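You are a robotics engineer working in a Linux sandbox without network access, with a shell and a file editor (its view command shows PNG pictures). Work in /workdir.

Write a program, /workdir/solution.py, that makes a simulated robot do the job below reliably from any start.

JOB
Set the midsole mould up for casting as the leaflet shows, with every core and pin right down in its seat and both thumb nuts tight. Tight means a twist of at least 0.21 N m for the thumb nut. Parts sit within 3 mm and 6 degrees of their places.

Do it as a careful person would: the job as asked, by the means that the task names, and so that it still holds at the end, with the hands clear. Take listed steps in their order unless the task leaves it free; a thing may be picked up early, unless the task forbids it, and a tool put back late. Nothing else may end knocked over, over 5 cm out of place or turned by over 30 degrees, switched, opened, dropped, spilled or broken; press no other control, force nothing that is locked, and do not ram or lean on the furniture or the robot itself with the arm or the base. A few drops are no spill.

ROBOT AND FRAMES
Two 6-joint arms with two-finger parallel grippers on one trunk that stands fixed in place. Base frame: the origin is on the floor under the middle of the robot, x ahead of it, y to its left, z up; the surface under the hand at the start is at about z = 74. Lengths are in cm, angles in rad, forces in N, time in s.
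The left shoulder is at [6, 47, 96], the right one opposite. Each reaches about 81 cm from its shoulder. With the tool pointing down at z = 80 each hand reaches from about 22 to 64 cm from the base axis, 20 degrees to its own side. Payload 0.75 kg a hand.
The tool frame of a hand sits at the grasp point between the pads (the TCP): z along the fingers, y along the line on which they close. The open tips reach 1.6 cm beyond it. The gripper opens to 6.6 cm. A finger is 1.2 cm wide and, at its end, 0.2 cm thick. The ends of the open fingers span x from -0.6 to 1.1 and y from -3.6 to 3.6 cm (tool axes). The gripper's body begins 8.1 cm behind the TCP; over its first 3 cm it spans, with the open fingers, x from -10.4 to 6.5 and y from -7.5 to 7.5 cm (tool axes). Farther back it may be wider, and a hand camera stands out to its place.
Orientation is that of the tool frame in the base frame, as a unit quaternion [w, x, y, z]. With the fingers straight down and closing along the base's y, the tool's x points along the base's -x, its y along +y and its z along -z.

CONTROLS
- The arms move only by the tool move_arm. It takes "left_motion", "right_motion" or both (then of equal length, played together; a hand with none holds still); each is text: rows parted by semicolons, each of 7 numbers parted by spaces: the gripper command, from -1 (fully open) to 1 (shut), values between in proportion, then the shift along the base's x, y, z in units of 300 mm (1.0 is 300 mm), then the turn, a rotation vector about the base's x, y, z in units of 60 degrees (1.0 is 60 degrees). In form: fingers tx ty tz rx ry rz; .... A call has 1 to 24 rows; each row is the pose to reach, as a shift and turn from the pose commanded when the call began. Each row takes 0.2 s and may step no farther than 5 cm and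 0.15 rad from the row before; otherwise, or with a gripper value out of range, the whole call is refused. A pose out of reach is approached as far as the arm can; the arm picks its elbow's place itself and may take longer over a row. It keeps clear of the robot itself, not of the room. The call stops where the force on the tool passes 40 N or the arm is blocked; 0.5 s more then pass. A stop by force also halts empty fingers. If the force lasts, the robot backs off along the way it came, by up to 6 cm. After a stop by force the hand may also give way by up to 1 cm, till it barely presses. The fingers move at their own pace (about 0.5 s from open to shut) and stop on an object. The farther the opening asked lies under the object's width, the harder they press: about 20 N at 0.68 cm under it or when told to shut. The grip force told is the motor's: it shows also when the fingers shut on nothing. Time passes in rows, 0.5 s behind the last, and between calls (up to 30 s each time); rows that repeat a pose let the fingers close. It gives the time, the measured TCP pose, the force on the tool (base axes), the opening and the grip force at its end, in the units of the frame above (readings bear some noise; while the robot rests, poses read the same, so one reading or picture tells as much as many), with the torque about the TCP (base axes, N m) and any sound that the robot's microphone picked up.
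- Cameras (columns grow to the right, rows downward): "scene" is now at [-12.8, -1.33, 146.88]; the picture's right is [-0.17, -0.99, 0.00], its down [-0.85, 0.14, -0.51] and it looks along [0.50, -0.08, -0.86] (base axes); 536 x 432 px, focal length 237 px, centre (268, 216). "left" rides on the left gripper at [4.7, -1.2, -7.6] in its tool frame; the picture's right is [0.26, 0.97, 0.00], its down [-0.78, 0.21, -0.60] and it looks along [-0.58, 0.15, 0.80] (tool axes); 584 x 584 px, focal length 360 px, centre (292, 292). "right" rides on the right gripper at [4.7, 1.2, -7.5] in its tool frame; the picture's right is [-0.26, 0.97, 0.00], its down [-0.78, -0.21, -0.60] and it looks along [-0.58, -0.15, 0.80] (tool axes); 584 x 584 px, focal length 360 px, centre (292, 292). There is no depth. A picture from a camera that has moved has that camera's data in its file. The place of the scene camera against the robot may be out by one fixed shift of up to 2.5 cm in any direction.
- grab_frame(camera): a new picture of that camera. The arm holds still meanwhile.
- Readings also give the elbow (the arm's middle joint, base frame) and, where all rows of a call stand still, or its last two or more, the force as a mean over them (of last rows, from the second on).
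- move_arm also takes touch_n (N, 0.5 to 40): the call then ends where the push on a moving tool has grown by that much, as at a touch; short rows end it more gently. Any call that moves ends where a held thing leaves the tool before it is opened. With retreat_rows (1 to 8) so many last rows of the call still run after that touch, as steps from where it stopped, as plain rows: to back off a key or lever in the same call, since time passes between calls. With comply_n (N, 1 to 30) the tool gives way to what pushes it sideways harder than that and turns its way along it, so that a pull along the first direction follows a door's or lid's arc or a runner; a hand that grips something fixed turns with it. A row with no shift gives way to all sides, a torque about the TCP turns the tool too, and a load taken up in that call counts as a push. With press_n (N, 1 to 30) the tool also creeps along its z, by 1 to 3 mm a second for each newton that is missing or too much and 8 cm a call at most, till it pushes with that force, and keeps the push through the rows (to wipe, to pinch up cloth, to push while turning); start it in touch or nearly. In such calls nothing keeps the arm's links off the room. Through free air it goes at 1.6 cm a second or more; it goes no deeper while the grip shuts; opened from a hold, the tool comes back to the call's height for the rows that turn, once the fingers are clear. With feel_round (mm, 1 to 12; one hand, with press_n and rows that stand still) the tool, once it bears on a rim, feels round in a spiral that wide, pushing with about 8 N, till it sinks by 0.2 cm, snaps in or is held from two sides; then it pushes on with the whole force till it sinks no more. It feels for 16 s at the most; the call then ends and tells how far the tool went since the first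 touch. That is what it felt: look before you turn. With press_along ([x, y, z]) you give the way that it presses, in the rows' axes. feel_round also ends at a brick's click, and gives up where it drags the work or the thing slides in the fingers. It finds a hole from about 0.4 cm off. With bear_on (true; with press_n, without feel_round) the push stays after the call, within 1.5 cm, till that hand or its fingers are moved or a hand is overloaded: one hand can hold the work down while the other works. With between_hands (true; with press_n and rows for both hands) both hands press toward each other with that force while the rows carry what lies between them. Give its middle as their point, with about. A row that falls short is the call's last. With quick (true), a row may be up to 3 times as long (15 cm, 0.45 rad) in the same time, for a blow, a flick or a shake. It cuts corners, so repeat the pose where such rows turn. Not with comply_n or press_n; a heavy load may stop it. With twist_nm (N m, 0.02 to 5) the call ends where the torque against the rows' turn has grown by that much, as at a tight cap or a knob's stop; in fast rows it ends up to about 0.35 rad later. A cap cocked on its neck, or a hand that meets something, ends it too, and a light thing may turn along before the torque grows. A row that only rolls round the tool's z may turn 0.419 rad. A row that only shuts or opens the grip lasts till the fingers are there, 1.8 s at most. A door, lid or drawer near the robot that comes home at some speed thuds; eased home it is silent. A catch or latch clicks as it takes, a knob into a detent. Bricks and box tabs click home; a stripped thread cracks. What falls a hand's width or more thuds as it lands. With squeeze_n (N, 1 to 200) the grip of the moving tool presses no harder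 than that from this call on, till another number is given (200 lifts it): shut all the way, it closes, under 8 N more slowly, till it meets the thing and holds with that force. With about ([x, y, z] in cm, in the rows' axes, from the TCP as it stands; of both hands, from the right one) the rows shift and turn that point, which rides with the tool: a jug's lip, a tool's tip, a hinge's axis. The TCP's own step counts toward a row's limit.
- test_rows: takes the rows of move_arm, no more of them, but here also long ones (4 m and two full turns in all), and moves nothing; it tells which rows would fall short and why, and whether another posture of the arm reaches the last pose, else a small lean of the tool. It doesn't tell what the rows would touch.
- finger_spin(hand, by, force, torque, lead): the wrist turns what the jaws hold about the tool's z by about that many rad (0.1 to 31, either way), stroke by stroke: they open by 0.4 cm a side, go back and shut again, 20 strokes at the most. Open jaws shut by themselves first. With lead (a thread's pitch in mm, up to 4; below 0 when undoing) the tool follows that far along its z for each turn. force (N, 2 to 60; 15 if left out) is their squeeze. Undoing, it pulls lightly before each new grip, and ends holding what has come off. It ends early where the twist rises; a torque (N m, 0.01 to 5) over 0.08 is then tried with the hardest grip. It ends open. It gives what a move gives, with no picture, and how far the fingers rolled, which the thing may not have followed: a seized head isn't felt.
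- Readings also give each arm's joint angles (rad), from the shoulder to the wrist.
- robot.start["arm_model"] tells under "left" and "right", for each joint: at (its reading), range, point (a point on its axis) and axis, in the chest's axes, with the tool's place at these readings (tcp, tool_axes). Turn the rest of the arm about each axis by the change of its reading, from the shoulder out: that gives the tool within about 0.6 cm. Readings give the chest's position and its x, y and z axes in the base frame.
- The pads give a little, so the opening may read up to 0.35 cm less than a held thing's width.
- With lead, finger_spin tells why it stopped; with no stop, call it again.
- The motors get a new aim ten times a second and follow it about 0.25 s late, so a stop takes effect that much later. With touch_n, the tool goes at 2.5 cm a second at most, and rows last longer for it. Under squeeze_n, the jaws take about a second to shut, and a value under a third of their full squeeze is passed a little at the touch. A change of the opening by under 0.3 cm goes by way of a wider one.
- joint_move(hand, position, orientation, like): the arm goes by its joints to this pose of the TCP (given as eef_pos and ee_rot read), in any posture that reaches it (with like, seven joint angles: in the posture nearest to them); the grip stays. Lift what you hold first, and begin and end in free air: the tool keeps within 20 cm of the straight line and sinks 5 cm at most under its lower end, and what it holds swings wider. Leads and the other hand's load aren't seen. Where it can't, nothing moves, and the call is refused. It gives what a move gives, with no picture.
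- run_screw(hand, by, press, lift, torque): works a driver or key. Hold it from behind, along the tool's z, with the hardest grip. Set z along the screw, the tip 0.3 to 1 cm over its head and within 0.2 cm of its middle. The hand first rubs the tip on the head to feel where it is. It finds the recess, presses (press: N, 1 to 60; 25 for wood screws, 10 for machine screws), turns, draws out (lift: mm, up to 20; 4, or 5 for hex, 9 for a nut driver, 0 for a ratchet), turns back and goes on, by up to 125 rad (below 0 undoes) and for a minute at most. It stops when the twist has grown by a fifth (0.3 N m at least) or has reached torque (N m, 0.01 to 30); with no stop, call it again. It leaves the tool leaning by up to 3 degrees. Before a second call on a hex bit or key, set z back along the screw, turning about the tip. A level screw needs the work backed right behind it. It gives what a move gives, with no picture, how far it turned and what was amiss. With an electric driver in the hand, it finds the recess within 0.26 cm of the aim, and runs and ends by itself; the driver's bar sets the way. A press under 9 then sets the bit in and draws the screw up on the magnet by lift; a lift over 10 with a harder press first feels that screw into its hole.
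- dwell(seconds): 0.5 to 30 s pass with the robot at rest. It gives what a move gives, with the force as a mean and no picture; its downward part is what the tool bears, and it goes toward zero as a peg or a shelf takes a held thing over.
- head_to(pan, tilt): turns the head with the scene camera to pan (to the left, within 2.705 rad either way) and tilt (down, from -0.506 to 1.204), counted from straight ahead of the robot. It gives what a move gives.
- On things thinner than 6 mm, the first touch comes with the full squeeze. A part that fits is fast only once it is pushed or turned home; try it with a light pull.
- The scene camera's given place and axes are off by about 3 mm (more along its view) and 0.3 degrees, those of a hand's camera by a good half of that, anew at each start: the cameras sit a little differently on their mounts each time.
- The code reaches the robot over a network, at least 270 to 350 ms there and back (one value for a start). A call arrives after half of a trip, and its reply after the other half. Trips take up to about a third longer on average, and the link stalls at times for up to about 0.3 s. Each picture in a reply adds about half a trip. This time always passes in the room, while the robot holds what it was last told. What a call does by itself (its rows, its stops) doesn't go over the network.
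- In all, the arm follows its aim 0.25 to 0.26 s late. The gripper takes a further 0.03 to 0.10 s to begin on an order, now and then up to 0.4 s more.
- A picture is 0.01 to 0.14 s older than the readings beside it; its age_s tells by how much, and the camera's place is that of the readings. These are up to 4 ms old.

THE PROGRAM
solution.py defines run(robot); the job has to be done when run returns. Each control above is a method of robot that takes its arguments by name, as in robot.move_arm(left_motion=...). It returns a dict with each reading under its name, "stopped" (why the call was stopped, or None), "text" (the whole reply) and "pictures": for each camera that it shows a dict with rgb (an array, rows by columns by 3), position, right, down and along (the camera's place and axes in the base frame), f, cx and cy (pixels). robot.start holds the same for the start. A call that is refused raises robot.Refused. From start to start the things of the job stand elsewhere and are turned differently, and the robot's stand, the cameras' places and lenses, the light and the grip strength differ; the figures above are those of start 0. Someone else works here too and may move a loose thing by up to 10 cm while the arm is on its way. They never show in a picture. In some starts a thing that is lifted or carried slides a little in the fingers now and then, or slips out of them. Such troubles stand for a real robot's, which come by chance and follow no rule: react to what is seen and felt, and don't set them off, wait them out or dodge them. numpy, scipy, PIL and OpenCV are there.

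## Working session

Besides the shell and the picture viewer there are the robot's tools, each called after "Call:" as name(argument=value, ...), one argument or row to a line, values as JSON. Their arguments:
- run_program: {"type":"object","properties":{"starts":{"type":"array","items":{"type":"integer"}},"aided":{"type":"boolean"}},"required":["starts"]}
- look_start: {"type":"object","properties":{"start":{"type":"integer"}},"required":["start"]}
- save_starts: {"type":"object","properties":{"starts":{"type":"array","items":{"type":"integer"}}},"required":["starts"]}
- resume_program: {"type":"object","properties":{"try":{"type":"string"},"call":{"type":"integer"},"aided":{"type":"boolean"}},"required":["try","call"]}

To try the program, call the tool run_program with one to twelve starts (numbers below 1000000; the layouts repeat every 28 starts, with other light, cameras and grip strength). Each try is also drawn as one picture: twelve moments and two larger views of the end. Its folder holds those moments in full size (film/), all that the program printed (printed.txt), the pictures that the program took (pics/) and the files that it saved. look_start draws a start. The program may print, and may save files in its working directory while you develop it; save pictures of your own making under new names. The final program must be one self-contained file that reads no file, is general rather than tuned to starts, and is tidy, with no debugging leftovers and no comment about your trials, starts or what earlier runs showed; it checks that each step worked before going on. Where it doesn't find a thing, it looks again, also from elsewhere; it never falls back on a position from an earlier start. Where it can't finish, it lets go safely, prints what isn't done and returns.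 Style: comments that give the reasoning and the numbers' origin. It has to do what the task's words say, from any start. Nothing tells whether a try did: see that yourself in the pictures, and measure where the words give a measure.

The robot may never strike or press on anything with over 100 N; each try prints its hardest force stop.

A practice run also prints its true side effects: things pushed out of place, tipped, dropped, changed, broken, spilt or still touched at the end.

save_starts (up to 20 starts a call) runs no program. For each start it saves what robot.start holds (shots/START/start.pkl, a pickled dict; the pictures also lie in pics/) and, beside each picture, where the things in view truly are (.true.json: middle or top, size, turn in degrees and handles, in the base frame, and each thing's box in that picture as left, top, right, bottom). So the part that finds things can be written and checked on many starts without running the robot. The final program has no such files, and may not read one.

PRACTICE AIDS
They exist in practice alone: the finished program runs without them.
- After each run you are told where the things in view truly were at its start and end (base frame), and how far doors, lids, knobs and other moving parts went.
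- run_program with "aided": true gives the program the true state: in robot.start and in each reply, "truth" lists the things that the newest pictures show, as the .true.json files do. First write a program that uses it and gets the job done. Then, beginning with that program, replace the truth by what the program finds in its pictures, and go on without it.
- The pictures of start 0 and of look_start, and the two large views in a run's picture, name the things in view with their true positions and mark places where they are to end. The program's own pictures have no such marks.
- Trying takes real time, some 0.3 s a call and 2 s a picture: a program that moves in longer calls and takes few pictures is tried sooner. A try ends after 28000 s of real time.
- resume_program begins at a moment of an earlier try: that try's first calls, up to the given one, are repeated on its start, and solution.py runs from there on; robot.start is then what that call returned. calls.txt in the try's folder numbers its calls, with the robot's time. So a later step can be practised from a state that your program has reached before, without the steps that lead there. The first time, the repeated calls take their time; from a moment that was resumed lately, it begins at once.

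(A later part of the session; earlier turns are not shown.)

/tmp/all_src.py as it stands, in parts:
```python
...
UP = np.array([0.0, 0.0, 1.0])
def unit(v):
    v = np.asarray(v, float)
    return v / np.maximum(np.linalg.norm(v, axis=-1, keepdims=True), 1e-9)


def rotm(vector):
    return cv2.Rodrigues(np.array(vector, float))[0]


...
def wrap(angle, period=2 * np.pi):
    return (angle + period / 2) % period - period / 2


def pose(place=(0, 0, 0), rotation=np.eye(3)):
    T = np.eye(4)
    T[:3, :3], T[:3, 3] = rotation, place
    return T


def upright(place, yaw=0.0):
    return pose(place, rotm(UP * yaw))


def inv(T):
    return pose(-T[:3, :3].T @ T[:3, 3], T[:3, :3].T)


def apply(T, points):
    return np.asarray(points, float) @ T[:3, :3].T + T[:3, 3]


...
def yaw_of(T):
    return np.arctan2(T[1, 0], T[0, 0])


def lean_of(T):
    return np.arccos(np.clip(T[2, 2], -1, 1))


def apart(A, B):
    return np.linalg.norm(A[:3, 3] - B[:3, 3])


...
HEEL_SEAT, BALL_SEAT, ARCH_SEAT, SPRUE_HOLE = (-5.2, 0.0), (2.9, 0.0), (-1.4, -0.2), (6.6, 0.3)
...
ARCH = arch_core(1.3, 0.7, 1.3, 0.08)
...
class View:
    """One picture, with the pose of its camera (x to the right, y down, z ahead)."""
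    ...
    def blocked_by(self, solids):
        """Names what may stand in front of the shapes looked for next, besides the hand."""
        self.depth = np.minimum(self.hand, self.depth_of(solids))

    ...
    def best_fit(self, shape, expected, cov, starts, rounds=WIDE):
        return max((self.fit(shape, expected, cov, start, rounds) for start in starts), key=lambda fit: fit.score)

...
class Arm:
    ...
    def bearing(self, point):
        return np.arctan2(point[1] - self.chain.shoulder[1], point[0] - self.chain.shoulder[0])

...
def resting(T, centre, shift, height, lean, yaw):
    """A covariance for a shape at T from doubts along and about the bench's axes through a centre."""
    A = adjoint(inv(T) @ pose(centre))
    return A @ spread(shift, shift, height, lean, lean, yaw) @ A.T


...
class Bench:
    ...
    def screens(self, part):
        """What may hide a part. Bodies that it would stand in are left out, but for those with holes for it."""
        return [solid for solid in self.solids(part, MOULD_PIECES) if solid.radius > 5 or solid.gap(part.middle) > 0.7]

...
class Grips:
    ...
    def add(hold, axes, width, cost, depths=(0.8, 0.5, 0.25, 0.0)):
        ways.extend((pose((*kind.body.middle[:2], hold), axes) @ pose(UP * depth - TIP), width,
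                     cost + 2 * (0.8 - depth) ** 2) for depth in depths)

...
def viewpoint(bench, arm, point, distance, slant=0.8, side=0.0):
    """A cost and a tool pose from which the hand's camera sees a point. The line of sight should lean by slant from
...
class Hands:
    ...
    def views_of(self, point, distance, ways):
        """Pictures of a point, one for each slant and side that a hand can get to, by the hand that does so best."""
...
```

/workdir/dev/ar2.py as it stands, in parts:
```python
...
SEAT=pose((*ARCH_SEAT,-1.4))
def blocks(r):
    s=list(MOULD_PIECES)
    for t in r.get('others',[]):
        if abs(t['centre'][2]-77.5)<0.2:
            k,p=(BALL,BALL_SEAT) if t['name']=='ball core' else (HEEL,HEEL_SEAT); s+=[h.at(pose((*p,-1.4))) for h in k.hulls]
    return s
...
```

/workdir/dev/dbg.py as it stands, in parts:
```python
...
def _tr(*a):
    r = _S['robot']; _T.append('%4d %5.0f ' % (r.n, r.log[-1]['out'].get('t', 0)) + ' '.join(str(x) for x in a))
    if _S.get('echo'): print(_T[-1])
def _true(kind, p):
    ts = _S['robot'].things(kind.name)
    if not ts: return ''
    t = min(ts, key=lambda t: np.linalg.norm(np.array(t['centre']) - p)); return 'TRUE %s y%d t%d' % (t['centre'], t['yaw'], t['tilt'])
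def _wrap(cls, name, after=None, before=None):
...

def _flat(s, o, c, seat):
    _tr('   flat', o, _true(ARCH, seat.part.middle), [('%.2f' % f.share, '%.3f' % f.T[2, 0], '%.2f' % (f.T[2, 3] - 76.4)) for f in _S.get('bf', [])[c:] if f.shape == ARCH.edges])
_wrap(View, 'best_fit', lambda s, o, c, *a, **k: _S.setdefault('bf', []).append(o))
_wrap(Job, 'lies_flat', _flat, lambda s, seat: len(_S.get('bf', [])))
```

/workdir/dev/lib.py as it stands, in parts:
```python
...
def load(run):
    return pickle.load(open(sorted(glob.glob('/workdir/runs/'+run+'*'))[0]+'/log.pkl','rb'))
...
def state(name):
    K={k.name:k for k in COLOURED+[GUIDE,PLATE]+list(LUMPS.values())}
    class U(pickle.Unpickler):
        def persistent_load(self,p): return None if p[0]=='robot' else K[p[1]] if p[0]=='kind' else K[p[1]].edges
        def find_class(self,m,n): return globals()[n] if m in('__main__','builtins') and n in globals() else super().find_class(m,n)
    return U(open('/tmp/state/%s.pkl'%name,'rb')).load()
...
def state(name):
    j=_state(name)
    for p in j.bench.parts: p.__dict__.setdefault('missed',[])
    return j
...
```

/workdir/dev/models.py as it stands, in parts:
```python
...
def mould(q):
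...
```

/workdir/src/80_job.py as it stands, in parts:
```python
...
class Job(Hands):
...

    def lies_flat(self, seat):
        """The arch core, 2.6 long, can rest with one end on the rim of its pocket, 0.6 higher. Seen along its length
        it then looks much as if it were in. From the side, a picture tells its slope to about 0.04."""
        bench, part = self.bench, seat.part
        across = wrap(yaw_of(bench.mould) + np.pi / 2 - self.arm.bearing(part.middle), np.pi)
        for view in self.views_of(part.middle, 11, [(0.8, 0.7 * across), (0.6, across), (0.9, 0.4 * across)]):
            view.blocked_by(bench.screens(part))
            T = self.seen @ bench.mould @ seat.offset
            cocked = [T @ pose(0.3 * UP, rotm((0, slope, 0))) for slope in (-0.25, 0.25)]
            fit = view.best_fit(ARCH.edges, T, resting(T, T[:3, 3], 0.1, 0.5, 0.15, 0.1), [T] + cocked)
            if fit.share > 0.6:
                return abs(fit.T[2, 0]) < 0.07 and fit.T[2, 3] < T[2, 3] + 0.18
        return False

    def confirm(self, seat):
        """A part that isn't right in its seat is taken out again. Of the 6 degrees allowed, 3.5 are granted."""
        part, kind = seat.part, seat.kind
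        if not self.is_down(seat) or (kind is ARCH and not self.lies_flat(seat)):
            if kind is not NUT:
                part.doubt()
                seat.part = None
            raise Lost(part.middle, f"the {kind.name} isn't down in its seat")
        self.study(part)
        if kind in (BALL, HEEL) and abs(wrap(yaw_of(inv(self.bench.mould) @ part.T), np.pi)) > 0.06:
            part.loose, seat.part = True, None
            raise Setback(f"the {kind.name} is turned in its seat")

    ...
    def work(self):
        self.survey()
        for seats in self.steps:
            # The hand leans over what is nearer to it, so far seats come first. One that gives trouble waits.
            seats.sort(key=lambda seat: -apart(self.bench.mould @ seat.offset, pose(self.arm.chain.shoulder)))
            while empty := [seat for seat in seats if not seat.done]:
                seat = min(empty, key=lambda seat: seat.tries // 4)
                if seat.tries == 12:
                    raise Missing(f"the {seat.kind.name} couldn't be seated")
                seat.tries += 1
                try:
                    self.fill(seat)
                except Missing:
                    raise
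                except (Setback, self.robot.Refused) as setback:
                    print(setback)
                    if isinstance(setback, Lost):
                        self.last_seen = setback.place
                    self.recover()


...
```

```bash
cd /workdir; python3 - <<'E'
import pickle,numpy as np
R=pickle.load(open('/tmp/ar3.pkl','rb'))
def row(r):
    t=r[8]; b=max((k for k in t if k!='down'),key=lambda k:t[k][1])
    return '%s %3d tilt%3d z%.1f az%4.0f d%4.1f sl%.2f | down %.2f h%.2f | lev %.2f s%.1f r%.2f p%.2f h%.2f | best %s %.2f s%.1f r%.2f p%.2f h%.2f'%(*r[:7],t['down'][0],t['down'][5],t['lev'][0],t['lev'][1],*t['lev'][3:],b,t[b][0],t[b][1],*t[b][3:])
print('cocked')
for r in R:
    if 8<r[2]<170 and r[0][:3]=='038': print(row(r))
print('seated, roll hypothesis wins')
ok=[r for r in R if (r[2]<3 or r[2]>177) and r[3]<77.15]
print(len(ok))
for r in ok:
    t=r[8]; b=max((k for k in t if k!='down'),key=lambda k:t[k][1])
    if b[0]=='r': print(row(r))
E
```

```text
cocked
038_start309  30 tilt 16 z77.4 az 176 d13.1 sl0.40 | down 0.85 h-0.41 | lev 0.76 s13.9 r-0.03 p-0.03 h-0.37 | best p+0.25 0.77 s14.1 r-0.04 p-0.02 h-0.37
038_start309  32 tilt 16 z77.4 az  91 d11.4 sl0.81 | down 0.25 h0.49 | lev 0.32 s0.0 r-0.01 p-0.07 h0.24 | best p-0.25 0.37 s3.7 r-0.04 p-0.13 h0.29
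038_start309  34 tilt 16 z77.4 az  73 d11.6 sl0.65 | down 0.27 h0.30 | lev 0.64 s16.6 r-0.04 p-0.20 h0.17 | best p-0.25 0.64 s16.6 r-0.04 p-0.20 h0.17
038_start309  36 tilt 16 z77.4 az 107 d11.4 sl0.78 | down 0.22 h0.06 | lev 0.28 s-2.3 r-0.03 p-0.04 h0.09 | best r+0.75 0.35 s0.5 r0.77 p0.01 h0.26
038_start309  42 tilt 16 z77.4 az  76 d12.5 sl0.73 | down 0.32 h0.52 | lev 0.59 s14.6 r-0.03 p-0.21 h0.20 | best p-0.25 0.76 s20.3 r-0.04 p-0.18 h0.28
038_start309  44 tilt 16 z77.4 az 113 d12.9 sl0.48 | down 0.46 h0.24 | lev 0.37 s2.1 r-0.03 p-0.05 h0.10 | best p-0.25 0.62 s14.4 r-0.08 p-0.13 h0.11
038_start309  46 tilt 16 z77.4 az 162 d13.3 sl0.68 | down 0.47 h-0.23 | lev 0.55 s8.4 r-0.01 p-0.08 h-0.17 | best p-0.25 0.75 s17.4 r-0.02 p-0.26 h-0.05
038_start309  48 tilt 16 z77.4 az 171 d12.1 sl0.52 | down 0.68 h-0.31 | lev 0.65 s15.0 r-0.04 p-0.10 h-0.26 | best p-0.25 0.66 s15.1 r-0.04 p-0.10 h-0.26
038_start33  34 tilt 16 z77.4 az 174 d11.9 sl0.82 | down 0.42 h0.33 | lev 0.66 s10.1 r-0.01 p-0.07 h-0.15 | best lev 0.66 s10.1 r-0.01 p-0.07 h-0.15
038_start33  36 tilt 16 z77.4 az 149 d13.2 sl0.93 | down 0.30 h-0.19 | lev 0.31 s-1.4 r-0.01 p-0.07 h-0.12 | best p-0.25 0.57 s11.5 r-0.05 p-0.17 h0.23
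038_start33  38 tilt 16 z77.4 az  91 d12.8 sl0.92 | down 0.20 h0.42 | lev 0.28 s-0.1 r0.01 p-0.04 h0.20 | best p-0.25 0.65 s17.3 r-0.03 p-0.24 h0.26
038_start33  40 tilt 16 z77.4 az 116 d13.0 sl0.61 | down 0.38 h0.34 | lev 0.35 s1.5 r-0.04 p-0.05 h0.17 | best p-0.25 0.57 s14.3 r-0.07 p-0.11 h0.27
038_start33  44 tilt 16 z77.4 az  74 d13.8 sl0.72 | down 0.27 h0.31 | lev 0.39 s7.0 r0.00 p-0.09 h0.35 | best p-0.25 0.66 s18.1 r-0.04 p-0.18 h0.27
038_start33  46 tilt 16 z77.4 az 115 d14.0 sl0.60 | down 0.45 h0.36 | lev 0.21 s-5.5 r0.03 p0.02 h0.00 | best p-0.25 0.57 s14.8 r-0.08 p-0.12 h0.27
038_start33  48 tilt 16 z77.4 az 161 d14.2 sl0.80 | down 0.30 h0.25 | lev 0.52 s7.6 r-0.03 p-0.03 h-0.16 | best p+0.25 0.52 s8.2 r-0.02 p-0.04 h-0.16
038_start33  50 tilt 16 z77.4 az 165 d11.8 sl0.72 | down 0.37 h0.29 | lev 0.50 s8.4 r-0.01 p-0.04 h-0.17 | best p+0.25 0.51 s8.7 r-0.01 p-0.04 h-0.17
038_start502  35 tilt 15 z77.3 az 170 d11.7 sl0.59 | down 0.59 h-0.12 | lev 0.67 s11.1 r0.01 p-0.11 h-0.06 | best p-0.25 0.62 s14.6 r-0.05 p-0.12 h-0.07
038_start502  37 tilt 15 z77.3 az 145 d13.0 sl0.92 | down 0.37 h-0.07 | lev 0.57 s10.5 r-0.06 p-0.12 h0.06 | best p-0.25 0.91 s27.2 r-0.02 p-0.28 h0.20
038_start502  39 tilt 15 z77.3 az  88 d12.6 sl0.94 | down 0.43 h0.09 | lev 0.44 s7.4 r-0.03 p0.00 h0.03 | best p-0.25 0.91 s32.8 r-0.01 p-0.26 h0.25
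038_start502  41 tilt 15 z77.3 az 115 d13.0 sl0.65 | down 0.33 h0.37 | lev 0.67 s17.3 r-0.05 p-0.17 h0.09 | best p-0.25 0.93 s32.7 r-0.03 p-0.28 h0.15
038_start502  45 tilt 15 z77.3 az  70 d13.8 sl0.74 | down 0.37 h0.37 | lev 0.96 s35.6 r-0.03 p-0.20 h0.25 | best lev 0.96 s35.6 r-0.03 p-0.20 h0.25
038_start502  47 tilt 15 z77.3 az 111 d13.9 sl0.44 | down 0.53 h0.24 | lev 0.60 s11.9 r-0.03 p0.00 h0.01 | best p-0.25 0.87 s28.7 r-0.07 p-0.18 h0.09
038_start502  49 tilt 15 z77.3 az 158 d13.9 sl0.75 | down 0.46 h-0.08 | lev 0.51 s7.7 r-0.00 p-0.05 h-0.04 | best p-0.25 0.72 s17.6 r0.01 p-0.25 h0.12
038_start502  51 tilt 15 z77.3 az 171 d11.3 sl0.56 | down 0.58 h-0.12 | lev 0.60 s9.5 r-0.00 p-0.04 h-0.09 | best p-0.25 0.93 s19.8 r0.01 p-0.25 h0.04
038_start512  39 tilt 15 z77.3 az  82 d11.9 sl0.94 | down 0.31 h0.13 | lev 0.44 s5.2 r-0.06 p0.11 h0.16 | best p+0.25 0.87 s24.1 r-0.02 p0.24 h0.22
038_start512  41 tilt 15 z77.3 az 145 d12.7 sl0.93 | down 0.48 h0.12 | lev 0.90 s30.8 r-0.06 p0.20 h0.31 | best lev 0.90 s30.8 r-0.06 p0.20 h0.31
038_start512  43 tilt 15 z77.3 az 100 d12.8 sl0.96 | down 0.35 h0.36 | lev 0.78 s25.1 r0.02 p0.17 h0.22 | best p+0.25 0.94 s33.5 r-0.02 p0.23 h0.24
038_start512  45 tilt 15 z77.3 az 113 d12.7 sl0.73 | down 0.33 h0.22 | lev 0.97 s28.8 r0.01 p0.23 h0.24 | best lev 0.97 s28.8 r0.01 p0.23 h0.24
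038_start512  51 tilt 15 z77.3 az  87 d13.5 sl0.96 | down 0.32 h0.25 | lev 0.46 s5.5 r-0.04 p0.03 h0.04 | best p-0.25 0.92 s28.8 r-0.02 p0.24 h0.21
038_start512  53 tilt 15 z77.3 az 112 d13.8 sl0.73 | down 0.31 h0.44 | lev 0.71 s21.9 r0.00 p0.18 h0.24 | best p-0.25 0.85 s28.4 r-0.04 p0.22 h0.21
038_start512  55 tilt 15 z77.3 az 144 d13.9 sl0.73 | down 0.52 h0.17 | lev 0.86 s29.3 r-0.07 p0.20 h0.27 | best p-0.25 0.92 s31.6 r-0.06 p0.15 h0.30
038_start512  57 tilt 15 z77.3 az 167 d11.1 sl0.98 | down 0.71 h-0.03 | lev 0.70 s13.0 r0.06 p0.05 h0.06 | best p+0.25 0.72 s13.6 r0.06 p0.05 h0.06
038_start515  64 tilt 37 z77.3 az  79 d10.9 sl0.93 | down 0.46 h0.19 | lev 0.58 s11.4 r0.01 p-0.01 h0.17 | best r-0.75 0.83 s12.8 r-0.85 p-0.00 h0.31
038_start515  66 tilt 37 z77.3 az 147 d13.0 sl0.89 | down 0.36 h-0.08 | lev 0.35 s1.8 r0.04 p0.01 h-0.06 | best r-0.75 0.91 s19.2 r-0.91 p-0.02 h0.24
038_start515  68 tilt 37 z77.3 az 102 d12.8 sl0.90 | down 0.46 h0.17 | lev 0.51 s6.3 r0.03 p0.04 h0.17 | best r+0.75 0.95 s13.8 r0.73 p0.02 h0.28
038_start515  70 tilt 37 z77.3 az 115 d12.6 sl0.76 | down 0.44 h0.03 | lev 0.46 s5.3 r0.03 p-0.01 h0.02 | best r-0.75 0.70 s21.8 r-0.79 p0.01 h0.30
038_start515  74 tilt 37 z77.3 az  86 d13.6 sl0.87 | down 0.61 h0.12 | lev 0.60 s14.5 r0.01 p0.01 h0.11 | best p-0.25 0.62 s15.2 r0.01 p0.01 h0.10
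038_start515  76 tilt 37 z77.3 az 114 d13.7 sl0.72 | down 0.50 h-0.02 | lev 0.50 s6.5 r0.00 p-0.01 h-0.02 | best r-0.75 0.90 s22.0 r-0.84 p0.02 h0.28
038_start515  78 tilt 37 z77.3 az 145 d14.0 sl0.73 | down 0.35 h-0.20 | lev 0.49 s6.4 r0.18 p-0.01 h-0.07 | best r+0.75 0.70 s19.8 r0.72 p-0.05 h0.26
038_start515  80 tilt 37 z77.3 az  89 d10.8 sl1.23 | down 0.48 h0.33 | lev 0.18 s-3.9 r0.05 p0.03 h-0.06 | best r+0.75 0.68 s16.9 r0.67 p-0.02 h0.23
038_start515  84 tilt 37 z77.3 az 114 d18.2 sl0.90 | down 0.52 h0.15 | lev 0.55 s6.1 r0.03 p0.02 h0.15 | best r+0.75 0.83 s20.3 r0.69 p-0.01 h0.26
038_start515  86 tilt 37 z77.3 az  89 d14.7 sl0.78 | down 0.71 h0.05 | lev 0.79 s20.6 r0.23 p0.03 h0.03 | best r-0.75 0.84 s27.0 r-0.73 p-0.02 h0.33
038_start515  88 tilt 37 z77.3 az 113 d15.0 sl0.65 | down 0.52 h-0.11 | lev 0.65 s15.3 r0.20 p0.01 h-0.02 | best r-0.75 0.95 s24.4 r-0.91 p0.02 h0.26
038_start515  90 tilt 37 z77.3 az 154 d15.0 sl0.78 | down 0.33 h-0.38 | lev 0.48 s6.6 r0.08 p-0.04 h-0.21 | best r-0.75 0.85 s23.9 r-0.92 p-0.08 h0.23
038_start515  94 tilt 37 z77.3 az  86 d13.6 sl0.89 | down 0.59 h0.14 | lev 0.59 s13.4 r0.03 p0.02 h0.12 | best r+0.75 0.64 s16.9 r0.74 p0.00 h0.27
038_start515  96 tilt 37 z77.3 az 115 d13.5 sl0.77 | down 0.47 h0.03 | lev 0.45 s4.5 r-0.01 p-0.02 h0.03 | best r-0.75 0.85 s19.8 r-0.79 p0.01 h0.30
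038_start515  98 tilt 37 z77.3 az 143 d13.8 sl0.76 | down 0.36 h-0.13 | lev 0.43 s3.4 r0.06 p-0.02 h-0.11 | best r-0.75 0.85 s25.3 r-0.96 p-0.04 h0.21
038_start515 102 tilt 37 z77.3 az  87 d13.6 sl0.91 | down 0.62 h0.15 | lev 0.61 s13.7 r0.05 p0.02 h0.14 | best p-0.25 0.61 s13.7 r0.05 p0.02 h0.14
038_start515 104 tilt 37 z77.3 az 114 d13.7 sl0.75 | down 0.49 h0.01 | lev 0.49 s6.0 r0.00 p-0.02 h0.01 | best r-0.75 0.93 s22.0 r-0.80 p0.02 h0.30
038_start515 106 tilt 37 z77.3 az 143 d13.8 sl0.77 | down 0.40 h-0.14 | lev 0.47 s5.7 r0.17 p-0.02 h-0.04 | best r-0.75 0.87 s26.0 r-0.95 p-0.03 h0.22
038_start515 110 tilt 37 z77.3 az  87 d13.8 sl0.90 | down 0.63 h0.14 | lev 0.61 s14.2 r0.02 p0.02 h0.12 | best p+0.25 0.63 s15.1 r0.01 p0.02 h0.12
038_start515 112 tilt 37 z77.3 az 114 d13.6 sl0.76 | down 0.50 h0.02 | lev 0.49 s6.5 r0.02 p-0.01 h0.02 | best r-0.75 0.92 s21.5 r-0.80 p0.01 h0.29
038_start515 114 tilt 37 z77.3 az 143 d13.7 sl0.77 | down 0.41 h-0.13 | lev 0.41 s3.2 r0.08 p-0.02 h-0.08 | best r-0.75 0.88 s26.7 r-0.95 p-0.02 h0.22
038_start515 118 tilt 37 z77.3 az  87 d13.7 sl0.89 | down 0.59 h0.14 | lev 0.61 s14.9 r0.04 p0.02 h0.12 | best lev 0.61 s14.9 r0.04 p0.02 h0.12
038_start515 120 tilt 37 z77.3 az 114 d13.6 sl0.76 | down 0.49 h0.03 | lev 0.50 s6.3 r0.01 p-0.00 h0.03 | best r-0.75 0.92 s23.0 r-0.78 p0.03 h0.30
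038_start515 122 tilt 37 z77.3 az 143 d13.9 sl0.76 | down 0.40 h-0.14 | lev 0.39 s2.4 r0.07 p-0.02 h-0.12 | best r-0.75 0.85 s25.5 r-0.95 p-0.02 h0.21
038_start515 126 tilt 37 z77.3 az  87 d13.6 sl0.90 | down 0.61 h0.14 | lev 0.61 s14.5 r0.02 p0.02 h0.13 | best r+0.75 0.75 s19.2 r0.76 p0.00 h0.28
038_start515 128 tilt 37 z77.3 az 114 d13.6 sl0.76 | down 0.47 h0.02 | lev 0.47 s5.7 r-0.00 p-0.01 h0.03 | best r-0.75 0.92 s22.8 r-0.79 p0.01 h0.29
038_start515 130 tilt 37 z77.3 az 144 d13.7 sl0.77 | down 0.41 h-0.13 | lev 0.49 s6.3 r0.10 p-0.03 h-0.09 | best r-0.75 0.85 s24.8 r-0.95 p-0.01 h0.21
038_start515 134 tilt 37 z77.3 az  87 d13.8 sl0.89 | down 0.61 h0.14 | lev 0.62 s14.7 r0.02 p0.02 h0.13 | best r+0.75 0.64 s16.9 r0.77 p0.01 h0.28
038_start515 136 tilt 37 z77.3 az 114 d13.6 sl0.75 | down 0.49 h0.01 | lev 0.48 s5.5 r-0.01 p-0.00 h0.02 | best r-0.75 0.91 s22.1 r-0.80 p0.00 h0.29
038_start515 138 tilt 37 z77.3 az 143 d13.8 sl0.77 | down 0.40 h-0.11 | lev 0.41 s3.9 r0.07 p-0.02 h-0.10 | best r-0.75 0.84 s25.4 r-0.94 p-0.02 h0.21
038_start515 140 tilt 37 z77.3 az  83 d10.9 sl1.07 | down 0.56 h0.25 | lev 0.57 s12.4 r0.07 p-0.01 h0.23 | best r+0.75 0.60 s13.6 r0.76 p-0.01 h0.26
038_start515 142 tilt 37 z77.3 az  83 d10.7 sl1.03 | down 0.59 h0.23 | lev 0.62 s14.1 r0.09 p-0.01 h0.19 | best r+0.75 0.64 s15.6 r0.73 p0.02 h0.25
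038_start517  35 tilt 45 z77.3 az-178 d12.6 sl0.53 | down 0.35 h0.36 | lev 0.52 s6.2 r0.05 p-0.00 h0.14 | best r+0.75 0.78 s27.8 r0.84 p-0.08 h0.21
038_start517  37 tilt 45 z77.3 az 152 d12.5 sl0.97 | down 0.31 h-0.18 | lev 0.32 s0.4 r-0.01 p-0.06 h-0.13 | best r-0.75 0.74 s22.7 r-0.79 p-0.05 h0.24
038_start517  39 tilt 45 z77.3 az  93 d12.6 sl0.92 | down 0.62 h0.05 | lev 0.59 s15.3 r-0.00 p-0.02 h0.05 | best p+0.25 0.61 s16.1 r-0.00 p-0.02 h0.04
038_start517  41 tilt 45 z77.3 az  91 d10.6 sl0.79 | down 0.53 h-0.07 | lev 0.56 s12.8 r0.03 p-0.05 h-0.07 | best r-0.75 0.78 s21.9 r-0.71 p0.01 h0.27
038_start517  43 tilt 45 z77.3 az  72 d10.5 sl0.62 | down 0.47 h-0.41 | lev 0.61 s12.6 r0.12 p0.01 h-0.33 | best r-0.75 0.77 s21.1 r-0.80 p-0.01 h0.31
038_start521  42 tilt 15 z77.3 az 169 d12.3 sl0.63 | down 0.54 h-0.05 | lev 0.60 s13.5 r-0.00 p-0.05 h0.01 | best p-0.25 0.84 s17.5 r-0.01 p-0.24 h0.12
038_start521  44 tilt 15 z77.3 az 151 d13.1 sl0.91 | down 0.52 h-0.03 | lev 0.52 s7.3 r0.02 p-0.03 h0.00 | best p-0.25 0.92 s25.7 r0.00 p-0.24 h0.19
038_start521  46 tilt 15 z77.3 az  92 d12.7 sl0.95 | down 0.38 h0.11 | lev 0.42 s6.1 r-0.03 p-0.02 h0.09 | best p-0.25 0.81 s28.1 r-0.02 p-0.21 h0.28
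038_start521  48 tilt 15 z77.3 az 120 d12.8 sl0.68 | down 0.43 h0.01 | lev 0.56 s12.4 r-0.07 p-0.06 h0.09 | best p-0.25 0.94 s35.8 r-0.03 p-0.25 h0.19
038_start521  56 tilt 15 z77.3 az  76 d13.8 sl0.65 | down 0.51 h0.22 | lev 0.76 s25.0 r-0.03 p-0.12 h0.26 | best p-0.25 0.88 s32.2 r-0.04 p-0.16 h0.28
038_start521  58 tilt 15 z77.3 az 117 d13.8 sl0.46 | down 0.62 h0.31 | lev 0.54 s11.8 r-0.07 p-0.00 h0.05 | best p-0.25 0.89 s28.6 r0.01 p-0.19 h0.16
038_start521  60 tilt 15 z77.3 az 162 d14.0 sl0.65 | down 0.50 h-0.04 | lev 0.58 s11.9 r-0.02 p0.02 h-0.05 | best p-0.25 0.73 s21.2 r0.03 p-0.24 h0.16
038_start521  62 tilt 15 z77.3 az 160 d12.2 sl0.51 | down 0.51 h-0.05 | lev 0.57 s12.8 r-0.02 p-0.04 h0.00 | best p-0.25 0.81 s26.4 r0.02 p-0.25 h0.16
038_start523  35 tilt 38 z77.3 az  80 d11.4 sl0.97 | down 0.48 h-0.02 | lev 0.51 s10.0 r-0.00 p-0.02 h-0.02 | best r-0.75 0.55 s13.5 r-0.69 p-0.02 h0.20
038_start523  37 tilt 38 z77.3 az 143 d13.1 sl0.93 | down 0.37 h-0.04 | lev 0.25 s-3.1 r0.01 p-0.06 h-0.20 | best r-0.75 0.78 s22.8 r-0.72 p-0.03 h0.27
038_start523  39 tilt 38 z77.3 az  86 d13.0 sl0.95 | down 0.62 h-0.03 | lev 0.62 s16.6 r-0.00 p0.01 h-0.04 | best p-0.25 0.62 s16.7 r-0.00 p0.01 h-0.04
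038_start523  41 tilt 38 z77.3 az  87 d10.6 sl0.95 | down 0.57 h-0.02 | lev 0.59 s14.5 r0.01 p-0.01 h-0.02 | best r-0.75 0.78 s25.7 r-0.74 p-0.01 h0.17
038_start523  43 tilt 38 z77.3 az  87 d10.3 sl0.94 | down 0.59 h-0.03 | lev 0.60 s15.4 r0.03 p0.00 h-0.03 | best lev 0.60 s15.4 r0.03 p0.00 h-0.03
038_start523  45 tilt 38 z77.3 az 103 d10.5 sl0.94 | down 0.41 h-0.05 | lev 0.43 s6.7 r-0.02 p-0.01 h-0.04 | best r-0.75 0.92 s27.6 r-0.69 p-0.01 h0.18
038_start523  49 tilt 38 z77.3 az  84 d13.7 sl0.77 | down 0.60 h-0.28 | lev 0.79 s24.0 r0.21 p-0.01 h-0.26 | best lev 0.79 s24.0 r0.21 p-0.01 h-0.26
038_start523  51 tilt 38 z77.3 az 111 d13.4 sl0.61 | down 0.47 h0.00 | lev 0.53 s8.2 r0.01 p-0.02 h-0.01 | best r-0.75 0.80 s29.3 r-0.72 p-0.02 h0.24
038_start523  53 tilt 38 z77.3 az 143 d13.3 sl0.78 | down 0.44 h0.02 | lev 0.41 s2.9 r-0.01 p-0.02 h0.00 | best r-0.75 0.77 s26.5 r-0.73 p-0.04 h0.25
038_start523  55 tilt 38 z77.3 az  83 d11.4 sl0.96 | down 0.58 h-0.03 | lev 0.57 s13.8 r-0.03 p-0.00 h-0.03 | best r-0.75 0.60 s16.4 r-0.69 p-0.01 h0.20
seated, roll hypothesis wins
833
025_start1 128 tilt  0 z77.0 az  76 d13.9 sl0.65 | down 0.76 h-0.09 | lev 0.81 s13.9 r-0.04 p-0.02 h-0.08 | best r-0.75 0.72 s16.6 r-0.79 p-0.02 h0.25
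027_start27 162 tilt  0 z77.0 az  79 d14.4 sl0.66 | down 0.82 h-0.06 | lev 0.78 s15.1 r-0.04 p-0.01 h-0.06 | best r-0.75 0.75 s22.2 r-0.77 p-0.01 h0.26
027_start3 169 tilt  0 z77.0 az  82 d14.0 sl0.70 | down 0.95 h-0.07 | lev 0.92 s17.0 r-0.03 p0.00 h-0.06 | best r-0.75 0.76 s20.2 r-0.75 p-0.02 h0.26
027_start4 170 tilt  0 z77.0 az  77 d14.5 sl0.56 | down 0.69 h-0.01 | lev 0.75 s16.2 r-0.00 p0.01 h-0.01 | best r-0.75 0.71 s18.8 r-0.80 p0.01 h0.27
027_start5 205 tilt  0 z77.0 az  80 d14.4 sl0.78 | down 1.00 h0.01 | lev 0.84 s18.3 r0.01 p-0.01 h0.01 | best r+0.75 1.00 s20.7 r0.77 p0.03 h0.31
027_start5 221 tilt  0 z77.0 az  79 d15.1 sl0.73 | down 0.99 h0.01 | lev 0.85 s17.9 r-0.03 p-0.01 h0.01 | best r-0.75 0.73 s19.5 r-0.69 p-0.00 h0.28
027_start8  87 tilt  0 z77.0 az  80 d11.2 sl0.91 | down 0.83 h-0.04 | lev 0.79 s20.7 r-0.02 p-0.01 h-0.04 | best r-0.75 0.80 s21.6 r-0.68 p-0.01 h0.25
028_start26 189 tilt  0 z77.0 az  74 d14.5 sl0.69 | down 0.81 h-0.04 | lev 0.79 s17.0 r0.01 p-0.02 h-0.06 | best r-0.75 0.71 s18.4 r-0.75 p-0.03 h0.26
028_start7 181 tilt  0 z77.0 az  74 d15.0 sl0.60 | down 0.74 h-0.06 | lev 0.73 s17.1 r0.01 p0.01 h-0.05 | best r-0.75 0.72 s18.8 r-0.80 p-0.02 h0.26
029_start31 183 tilt  0 z77.0 az  83 d14.2 sl0.71 | down 0.83 h-0.02 | lev 0.81 s19.9 r0.01 p0.01 h-0.02 | best r-0.75 0.74 s22.4 r-0.71 p-0.00 h0.27
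029_start33 146 tilt  0 z77.0 az  77 d10.9 sl0.80 | down 0.60 h-0.03 | lev 0.80 s18.6 r-0.03 p-0.01 h-0.04 | best r+0.75 0.86 s23.0 r0.85 p-0.04 h0.24
029_start33 267 tilt  0 z77.0 az  80 d14.2 sl0.79 | down 1.00 h-0.03 | lev 0.89 s19.5 r0.02 p-0.03 h-0.03 | best r-0.75 0.74 s22.4 r-0.68 p-0.02 h0.26
029_start42 261 tilt  0 z77.0 az  80 d14.0 sl0.78 | down 0.91 h-0.06 | lev 0.74 s14.2 r-0.02 p-0.00 h-0.06 | best r-0.75 0.73 s19.2 r-0.69 p-0.01 h0.26
029_start42 273 tilt  0 z77.0 az  76 d14.9 sl0.72 | down 0.82 h-0.07 | lev 0.69 s15.2 r-0.03 p0.00 h-0.07 | best r-0.75 0.65 s17.9 r-0.73 p-0.02 h0.25
029_start49 200 tilt  0 z77.0 az  75 d14.7 sl0.60 | down 0.78 h-0.04 | lev 0.77 s14.9 r-0.04 p-0.01 h-0.05 | best r-0.75 0.72 s17.5 r-0.80 p-0.02 h0.27
030_start17 144 tilt  0 z77.0 az  74 d14.3 sl0.70 | down 0.75 h-0.03 | lev 0.67 s16.7 r0.02 p-0.02 h-0.03 | best r-0.75 0.68 s18.4 r-0.73 p-0.03 h0.27
030_start22 171 tilt  0 z77.0 az  77 d14.9 sl0.57 | down 0.79 h-0.07 | lev 0.81 s17.7 r-0.05 p0.00 h-0.08 | best r-0.75 0.70 s18.7 r-0.82 p-0.01 h0.26
037_start21  35 tilt  0 z77.0 az  93 d10.5 sl0.77 | down 0.66 h0.03 | lev 0.65 s16.8 r-0.04 p-0.01 h0.02 | best r+0.75 0.75 s19.8 r0.77 p-0.03 h0.34
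```

```bash
cd /workdir; python3 - <<'E'
import pickle,numpy as np
R=pickle.load(open('/tmp/ar3.pkl','rb'))
def dec(r,th=0.6):
    t=r[8]; b=t[max((k for k in t if k!='down'),key=lambda k:t[k][1])]
    if b[0]<=th: return None
    return abs(b[4])<0.07 and abs(b[3])<0.12 and b[5]<0.18
def off(r): return abs((abs(r[4])-90))
ok=[r for r in R if (r[2]<3 or r[2]>177) and r[3]<77.15 and r[5]<15.5]
bad=[r for r in R if 8<r[2]<170 and r[5]<15.5 and (r[0][:3] in('038','036'))]
print(len(ok),len(bad))
for lo,hi in((0,10),(10,20),(20,30),(30,45),(45,60),(60,70),(70,91)):
    a=[r for r in ok if lo<=off(r)<hi]; b=[r for r in bad if lo<=off(r)<hi]
    for th in (0.6,0.7):
      f=lambda L:[sum(dec(r,th) is v or (dec(r,th) is not None and v is not None and bool(dec(r,th))==v) for r in L) for v in (True,False,None)]
      print(lo,hi,th,'seated acc/rej/none',f(a),'cocked',f(b),end=' | ')
    print('down share seated',np.round(np.percentile([r[8]['down'][0] for r in a],[2,10,50]),2) if a else '','cocked max',round(max([r[8]['down'][0] for r in b],default=0),2))
for r in ok:
    if 20<=off(r)<70 and not dec(r):
        t=r[8]; b=max((k for k in t if k!='down'),key=lambda k:t[k][1])
        print('%s %3d tilt%3d z%.1f az%4.0f d%4.1f sl%.2f w%.1f| down %.2f h%.2f | best %s %.2f s%.1f r%.2f p%.2f h%.2f'%(*r[:8],t['down'][0],t['down'][5],b,t[b][0],t[b][1],*t[b][3:]))
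E
```

```text
803 86
0 10 0.6 seated acc/rej/none [39, 5, 0] cocked [7, 15, 2] | 0 10 0.7 seated acc/rej/none [38, 5, 1] cocked [0, 9, 15] | down share seated [0.66 0.77 0.88] cocked max 0.71
10 20 0.6 seated acc/rej/none [130, 17, 0] cocked [0, 10, 2] | 10 20 0.7 seated acc/rej/none [130, 15, 2] cocked [0, 8, 4] | down share seated [0.62 0.72 0.84] cocked max 0.51
20 30 0.6 seated acc/rej/none [55, 0, 0] cocked [0, 16, 2] | 20 30 0.7 seated acc/rej/none [55, 0, 0] cocked [0, 14, 4] | down share seated [0.6  0.72 0.81] cocked max 0.62
30 45 0.6 seated acc/rej/none [134, 0, 0] cocked [0, 1, 0] | 30 45 0.7 seated acc/rej/none [133, 0, 1] cocked [0, 1, 0] | down share seated [0.64 0.73 0.87] cocked max 0.43
45 60 0.6 seated acc/rej/none [48, 0, 0] cocked [0, 13, 1] | 45 60 0.7 seated acc/rej/none [48, 0, 0] cocked [0, 12, 2] | down share seated [0.62 0.73 0.87] cocked max 0.52
60 70 0.6 seated acc/rej/none [53, 0, 1] cocked [0, 4, 0] | 60 70 0.7 seated acc/rej/none [53, 0, 1] cocked [0, 4, 0] | down share seated [0.56 0.69 0.83] cocked max 0.52
70 91 0.6 seated acc/rej/none [284, 9, 28] cocked [2, 9, 2] | 70 91 0.7 seated acc/rej/none [255, 3, 63] cocked [2, 6, 5] | down share seated [0.37 0.57 0.79] cocked max 0.85Traceback (most recent call last):
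  File "<stdin>", line 20, in <module>
TypeError: must be real number, not NoneType
```

```bash
cd /workdir; python3 - <<'E'
import re
p='src/80_job.py'; s=open(p).read()
a=s.index("    def lies_flat(self, seat):"); b=s.index("    def confirm(self, seat):")
s=s[:a]+'''    def lies_flat(self, seat):
        """The arch core can rest on the rim of its pocket, 0.6 up, with an end (0.25 rad) or a side (0.75 rad). The
        first hardly shows along its length and the second hardly from the side, so it is looked at cornerwise."""
        bench, part, middle = self.bench, seat.part, pose(ARCH.body.middle)
        corner = wrap(yaw_of(bench.mould) + np.pi / 4 - self.arm.bearing(part.middle), np.pi / 2)
        cocked = [middle @ pose(0.3 * UP, rotm(sign * turn)) @ inv(middle)
                  for turn in np.array([(0, 0.25, 0), (0.75, 0, 0)]) for sign in (-1, 1)]
        ways = [(0.8, corner), (0.65, corner + 0.25), (0.9, corner - 0.25), (0.7, corner + 0.5), (0.7, corner - 0.5)]
        for view in self.views_of(part.middle, 12, ways):
            view.blocked_by(bench.screens(part))
            T = self.seen @ bench.mould @ seat.offset
            fit = max((view.fit(ARCH.edges, way, resting(way, part.middle, 0.1, 0.3, 0.12, 0.1))
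                       for way in T @ np.array([np.eye(4), *cocked])), key=lambda fit: fit.score)
            if fit.share > 0.6 and np.abs(unit((inv(T) @ view.camera)[:2, 3])).min() > 0.34:
                return lean_of(fit.T) < 0.1 and fit.T[2, 3] < T[2, 3] + 0.18
        return False

'''+s[b:]
open(p,'w').write(s)
E
cat > dev/ar4.py <<'E'
exec(open('/workdir/dev/ar2.py').read().split("def test")[0])
middle=pose(ARCH.body.middle)
cocked = [middle @ pose(0.3 * UP, rotm(sign * turn)) @ inv(middle) for turn in np.array([(0, 0.25, 0), (0.75, 0, 0)]) for sign in (-1, 1)]
def one(f):
    out=[]; T=SEAT
    for r in pickle.load(open(f,'rb')):
        if np.abs(unit((inv(T) @ r['cam'])[:2, 3])).min() < 0.34 or apart(r['cam'],T)>16.5: continue
        view=View(dict(r['pic'],rgb=cv2.imdecode(r['jpg'],1))); view.camera=r['cam']; view.hand=r['hand'].astype(np.float32); view.blocked_by(blocks(r))
        fit = max((view.fit(ARCH.edges, way, resting(way, apply(T,ARCH.body.middle), 0.1, 0.3, 0.12, 0.1)) for way in T @ np.array([np.eye(4), *cocked])), key=lambda fit: fit.score)
        d=apply(SEAT,UP*1.3)-view.camera[:3,3]
        out.append((r['run'],r['n'],r['truth']['tilt'],r['truth']['centre'][2],np.degrees(np.arctan2(d[1],d[0])),fit.share,lean_of(fit.T),fit.T[2,3]-T[2,3]))
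    return out
if __name__=='__main__':
    with Pool(2) as p: R=sum(p.map(one,sorted(glob.glob('/tmp/arch/*.pkl'))),[])
    ok=[r for r in R if (r[2]<3 or r[2]>177) and r[3]<77.15]; bad=[r for r in R if 8<r[2]<170 and r[0][:3] in('036','038')]
    for n,L in (('seated',ok),('cocked',bad)):
        A=np.array([r[5:] for r in L]); print(n,len(L)); print(np.percentile(A,[0,1,5,50,95,99,100],axis=0).T)
    for r in ok:
        if r[5]<0.6 or r[6]>0.08 or r[7]>0.12: print('seated',r)
    for r in bad:
        if r[6]<0.16: print('cocked',r)
E
python3 dev/ar4.py
```

```text
seated 293
[[ 0.445  0.679  0.726  0.877  0.948  0.979  1.   ]
 [ 0.007  0.009  0.012  0.032  0.071  0.239  0.255]
 [-0.263 -0.171 -0.115 -0.057  0.     0.081  0.329]]
cocked 38
[[0.532 0.542 0.683 0.888 0.964 0.978 0.981]
 [0.22  0.222 0.233 0.727 0.94  0.943 0.943]
 [0.084 0.11  0.172 0.406 0.505 0.51  0.511]]
seated ('027_start20', 106, 0, 77.0, np.float64(153.0975841467157), np.float64(0.8976434507602569), np.float64(0.24568092438738182), np.float64(-0.06880497883855163))
seated ('027_start24', 82, 0, 77.0, np.float64(154.0093125908454), np.float64(0.7962230713244464), np.float64(0.24848533036090803), np.float64(0.018888120139261444))
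seated ('027_start8', 108, 0, 77.0, np.float64(158.05694817801646), np.float64(0.44473371805481354), np.float64(0.021127892684030654), np.float64(-0.050405861481633396))
seated ('028_start20', 104, 0, 77.0, np.float64(147.1628858360784), np.float64(0.9821428571428571), np.float64(0.23347936022131233), np.float64(0.02909549345615625))
seated ('028_start6', 88, 0, 77.0, np.float64(152.49579475341946), np.float64(0.782608695652174), np.float64(0.23860573653562908), np.float64(0.03269742503546147))
seated ('030_start25', 85, 0, 77.0, np.float64(138.8606897483769), np.float64(0.7566666666666666), np.float64(0.17547448352284542), np.float64(0.05624396055486325))
seated ('030_start25', 95, 0, 77.0, np.float64(141.86363645166807), np.float64(1.0), np.float64(0.18799906360568533), np.float64(-0.007745288574261711))
seated ('032_start57', 87, 0, 77.0, np.float64(159.83570189491675), np.float64(0.7838772844446569), np.float64(0.217802534563536), np.float64(0.3287931850359216))
seated ('033_start332', 85, 0, 77.0, np.float64(154.18765665519481), np.float64(0.815450643776824), np.float64(0.2550503430027903), np.float64(-0.022560349439542327))
seated ('033_start333', 85, 0, 77.0, np.float64(134.0751280663662), np.float64(0.6808482845004232), np.float64(0.21343269371760942), np.float64(0.12238670448742539))
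```

```bash
cd /workdir; python3 - <<'E'
p='src/80_job.py'; s=open(p).read()
a=s.index("    def lies_flat(self, seat):"); b=s.index("    def confirm(self, seat):")
s=s[:a]+'''    def lies_flat(self, seat):
        """The arch core can rest on the rim of its pocket, 0.6 up, with an end (0.25 rad) or a side (0.75 rad). The
        first hardly shows along its length and the second hardly from the side, so it is looked at cornerwise."""
        bench, part, middle = self.bench, seat.part, pose(ARCH.body.middle)
        on_end, on_side = ([middle @ pose(0.28 * UP, rotm(sign * np.array(turn))) @ inv(middle) for sign in (-1, 1)]
                           for turn in ((0, 0.25, 0), (0.75, 0, 0)))
        corner = wrap(yaw_of(bench.mould) + np.pi / 4 - self.arm.bearing(part.middle), np.pi / 2)
        ways = [(0.8, corner), (0.65, corner + 0.25), (0.9, corner - 0.25), (0.7, corner + 0.5), (0.7, corner - 0.5)]
        for view in self.views_of(part.middle, 12, ways):
            view.blocked_by(bench.screens(part))
            T = self.seen @ bench.mould @ seat.offset
            fits = [view.best_fit(ARCH.edges, T, resting(T, T[:3, 3], 0.1, 0.5, 0.15, 0.1), [T, *(T @ on_end)])]
            fits += [view.fit(ARCH.edges, P, resting(P, part.middle, 0.1, 0.1, 0.15, 0.1)) for P in T @ on_side]
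            fit = max(fits, key=lambda fit: fit.score)
            if fit.share > 0.6 and np.abs(unit((inv(T) @ view.camera)[:2, 3])).min() > 0.34:
                return lean_of(fit.T) < 0.11 and fit.T[2, 3] < T[2, 3] + 0.18
        return False

'''+s[b:]
open(p,'w').write(s)
p='dev/ar4.py'; s=open(p).read()
L=s.split('\n')
L[2]="on_end, on_side = ([middle @ pose(0.28 * UP, rotm(sign * np.array(turn))) @ inv(middle) for sign in (-1, 1)] for turn in ((0, 0.25, 0), (0.75, 0, 0)))"
L=[l if not l.startswith('        fit = max(') else """        fits = [view.best_fit(ARCH.edges, T, resting(T, T[:3, 3], 0.1, 0.5, 0.15, 0.1), [T, *(T @ on_end)])]
        fits += [view.fit(ARCH.edges, P, resting(P, apply(T,ARCH.body.middle), 0.1, 0.1, 0.15, 0.1)) for P in T @ on_side]
        fit = max(fits, key=lambda fit: fit.score)""" for l in L]
open(p,'w').write('\n'.join(L))
E
python3 dev/ar4.py
```

```text
seated 293
[[ 0.475  0.689  0.746  0.884  0.97   1.     1.   ]
 [ 0.007  0.008  0.014  0.035  0.067  0.106  0.119]
 [-0.27  -0.219 -0.164 -0.066 -0.013  0.005  0.045]]
cocked 38
[[ 0.407  0.437  0.502  0.816  0.935  0.957  0.962]
 [ 0.07   0.07   0.078  0.728  0.946  0.948  0.949]
 [-0.132 -0.119 -0.033  0.422  0.493  0.494  0.494]]
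seated ('027_start8', 108, 0, 77.0, np.float64(158.05694817801646), np.float64(0.47491518676277683), np.float64(0.051452904626407676), np.float64(-0.04879834276017192))
seated ('029_start39', 68, 0, 77.0, np.float64(110.51713257393278), np.float64(0.7629566240132649), np.float64(0.11838568328112123), np.float64(-0.12366547221557478))
seated ('030_start67', 59, 0, 77.0, np.float64(111.29642860622342), np.float64(0.7440102807960218), np.float64(0.1059286525372353), np.float64(-0.08908804960342498))
seated ('030_start67', 66, 0, 77.0, np.float64(110.86599469106932), np.float64(0.7624435019722058), np.float64(0.11868514743604648), np.float64(-0.13228555289194577))
seated ('032_start23', 41, 0, 77.0, np.float64(150.7009079612262), np.float64(0.8678183303429261), np.float64(0.0931917856389278), np.float64(-0.055092694733418934))
seated ('032_start57', 87, 0, 77.0, np.float64(159.83570189491675), np.float64(0.9368888518942687), np.float64(0.08484824480910007), np.float64(0.02936688980445168))
seated ('032_start57', 98, 0, 77.0, np.float64(64.30232517042332), np.float64(0.7187655765221406), np.float64(0.08489587888217538), np.float64(-0.0628360785608788))
seated ('033_start319', 65, 0, 77.0, np.float64(110.1264721420906), np.float64(0.7530137048772068), np.float64(0.10348114494116818), np.float64(-0.07475566971117353))
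seated ('033_start327', 81, 0, 77.0, np.float64(112.2082833215245), np.float64(0.7564205939557095), np.float64(0.11079594062281034), np.float64(-0.1070480985079052))
seated ('038_start309', 70, 0, 77.0, np.float64(148.54105714220572), np.float64(0.8739987732541682), np.float64(0.08017916518588004), np.float64(-0.12460905664495936))
cocked ('038_start33', 36, 16, 77.4, np.float64(148.87834637087153), np.float64(0.40743046176102193), np.float64(0.14610964774458804), np.float64(-0.09806092577382519))
cocked ('038_start33', 40, 16, 77.4, np.float64(115.69560690213137), np.float64(0.5630772406926288), np.float64(0.1377707436779853), np.float64(0.19190926618066984))
cocked ('038_start502', 41, 15, 77.3, np.float64(115.22023173927823), np.float64(0.6617647058823531), np.float64(0.137239094112926), np.float64(0.15534777991143045))
cocked ('038_start502', 47, 15, 77.3, np.float64(111.07515563822956), np.float64(0.7223880597014931), np.float64(0.11525472991729689), np.float64(0.03165193770873764))
cocked ('038_start512', 41, 15, 77.3, np.float64(144.9369033890772), np.float64(0.658950746161528), np.float64(0.09031581745861524), np.float64(0.14005142861357145))
cocked ('038_start512', 45, 15, 77.3, np.float64(112.89728979416368), np.float64(0.5039728815893948), np.float64(0.07970486802021726), np.float64(0.36625226430347957))
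cocked ('038_start512', 53, 15, 77.3, np.float64(112.39356055203287), np.float64(0.48796560947635337), np.float64(0.06985000301220481), np.float64(0.3207629997094432))
cocked ('038_start512', 55, 15, 77.3, np.float64(143.64399762679673), np.float64(0.6905919052297166), np.float64(0.06980187605664841), np.float64(0.0778752081802987))
cocked ('038_start521', 48, 15, 77.3, np.float64(120.15721001002093), np.float64(0.6225696509830764), np.float64(0.14513765568574974), np.float64(0.23681335025753647))
cocked ('038_start521', 58, 15, 77.3, np.float64(117.47160268775106), np.float64(0.6579890626096477), np.float64(0.10136977418285696), np.float64(0.0018562846042005088))
```

```bash
cd /workdir; python3 - <<'E'
p='src/80_job.py'; s=open(p).read()
a=s.index("    def lies_flat(self, seat):"); b=s.index("    def confirm(self, seat):")
s=s[:a]+'''    def lies_flat(self, seat):
        """The arch core can rest on the rim of its pocket, 0.6 up, with an end (0.25 rad) or a side (0.75 rad). The
        first hardly shows along its length and the second hardly from the side, so it is looked at cornerwise."""
        bench, part, middle = self.bench, seat.part, pose(ARCH.body.middle)
        rests = [np.eye(4)] + [middle @ pose(0.3 * UP, rotm(sign * turn)) @ inv(middle)
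                               for turn in np.array([(0, 0.25, 0), (0.75, 0, 0)]) for sign in (-1, 1)]
        corner = wrap(yaw_of(bench.mould) + np.pi / 4 - self.arm.bearing(part.middle), np.pi / 2)
        ways = [(0.8, corner), (0.65, corner + 0.25), (0.9, corner - 0.25), (0.7, corner + 0.5), (0.7, corner - 0.5)]
        for view in self.views_of(part.middle, 12, ways):
            view.blocked_by(bench.screens(part))
            T = self.seen @ bench.mould @ seat.offset
            fits = [view.fit(ARCH.edges, P, resting(P, part.middle, 0.1, 0.3, 0.12, 0.1)) for P in T @ rests]
            fit = max(fits, key=lambda fit: fit.score)
            cornerwise = np.abs(unit((inv(T) @ view.camera)[:2, 3])).min() > np.sin(0.35)
            if cornerwise and fit.share > 0.6 and lean_of(fit.T) < 0.1 and fit.T[2, 3] < T[2, 3] + 0.18:
                return True
        return False

'''+s[b:]
open(p,'w').write(s)
p='dev/dbg.py'; s=open(p).read()
a=s.index("def _flat(")
s=s[:a]+'''def _flat(s, o, c, seat):
    fs = [f for f in _S.get('af', [])[c:]]; out = []
    for k in range(0, len(fs), 5):
        v, f = max(fs[k:k + 5], key=lambda vf: vf[1].score); e = (inv(s.bench.mould @ seat.offset) @ v.camera)[:2, 3]
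        out.append('n%d az%.0f %.2f lean%.2f h%.2f' % (v.n, np.degrees(np.arctan2(-e[1], -e[0])), f.share, lean_of(f.T), f.T[2, 3] - 76.4))
    _tr('   flat', o, _true(ARCH, seat.part.middle), out)
_wrap(View, 'fit', lambda s, o, c, shape, *a, **k: shape == ARCH.edges and _S.setdefault('af', []).append((s, o)))
_wrap(Job, 'lies_flat', _flat, lambda s, seat: len(_S.get('af', [])))
'''
open(p,'w').write(s)
E
ls /tmp/state | head -40; cat dev/build.py
```

```text
027_start12_808.pkl
027_start12_989.pkl
027_start20_664.pkl
027_start26_209.pkl
027_start26_211.pkl
027_start26_213.pkl
027_start26_217.pkl
027_start26_219.pkl
027_start26_221.pkl
027_start26_240.pkl
027_start26_259.pkl
027_start26_261.pkl
027_start26_39.pkl
027_start27_765.pkl
027_start8_1008.pkl
027_start8_331.pkl
027_start8_928.pkl
027_start8_975.pkl
"""build.py [dbg [RUN N]]: concatenates src/*.py (+ dev extras) into solution.py"""
import glob,sys
src=''.join(open(f).read() for f in sorted(glob.glob('/workdir/src/*.py')))
if sys.argv[1:]:
    src+='\n\n'+open('/workdir/dev/spy.py').read()
    if sys.argv[2:]: src+='\nREPLAY=(%r,%s)\n'%(sys.argv[2],sys.argv[3])
    for f in sys.argv[1].split(','): src+='\n'+open('/workdir/dev/'+f+'.py').read()
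open('/workdir/solution.py','w').write(src)
compile(src,'solution.py','exec'); print(len(src.splitlines()),'lines')
```

```bash
cd /workdir; sed -i 's/if seat.tries == 12:/if seat.tries == 16:/' src/80_job.py; cat > dev/ar5.py <<'E'
exec(open('/workdir/dev/lib.py').read())
j=state('027_start26_39'); b=j.bench; seen=set()
print([a.calibrated for a in j.arms], b.mould[:3,3], yaw_of(b.mould))
for a in j.arms: a.calibrated=True
L0=inv(b.mould)@b.leaflet
for f in sorted(glob.glob('/workdir/shots/*/pics/*scene.true.json')):
    T=json.load(open(f)); T=T['things'] if isinstance(T,dict) else T
    m=[t for t in T if 'mould' in t['name']]
    if not m: continue
    key=(tuple(np.round(m[0]['centre'][:2])),m[0]['yaw'])
    if key in seen: continue
    seen.add(key); print(m[0]['name'],key,end=' ')
    yaw=yaw_of(b.mould); yaw=yaw+wrap(np.radians(m[0]['yaw'])-yaw,np.pi)
    b.mould=upright((*m[0]['centre'][:2],b.mould[2,3]),yaw); b.leaflet=b.mould@L0; b.parts=[]
    S=b.mould@pose((*ARCH_SEAT,-1.4)); p=apply(S,ARCH.body.middle)
    for arm in j.arms:
        corner = wrap(yaw_of(b.mould) + np.pi / 4 - arm.bearing(p), np.pi / 2); out=[]
        for slant,side in [(0.8, corner), (0.65, corner + 0.25), (0.9, corner - 0.25), (0.7, corner + 0.5), (0.7, corner - 0.5)]:
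            ch=[(*viewpoint(b,a,p,12,slant,side),a) for a in j.arms]; _,V,a=min(ch,key=lambda c:c[0]+1.5*(c[2] is not arm))
            if V is None: out.append('-'); continue
            e=unit((inv(S)@V@a.mount)[:2,3]); out.append('%s%.0f'%(a.side[0],np.degrees(np.arcsin(abs(e[0])))))
        print(arm.side,out,end=' ')
    print()
E
python3 dev/ar5.py
```

```text
[True, False] [ 54.467 -12.776  77.8  ] -1.568884962214187
```

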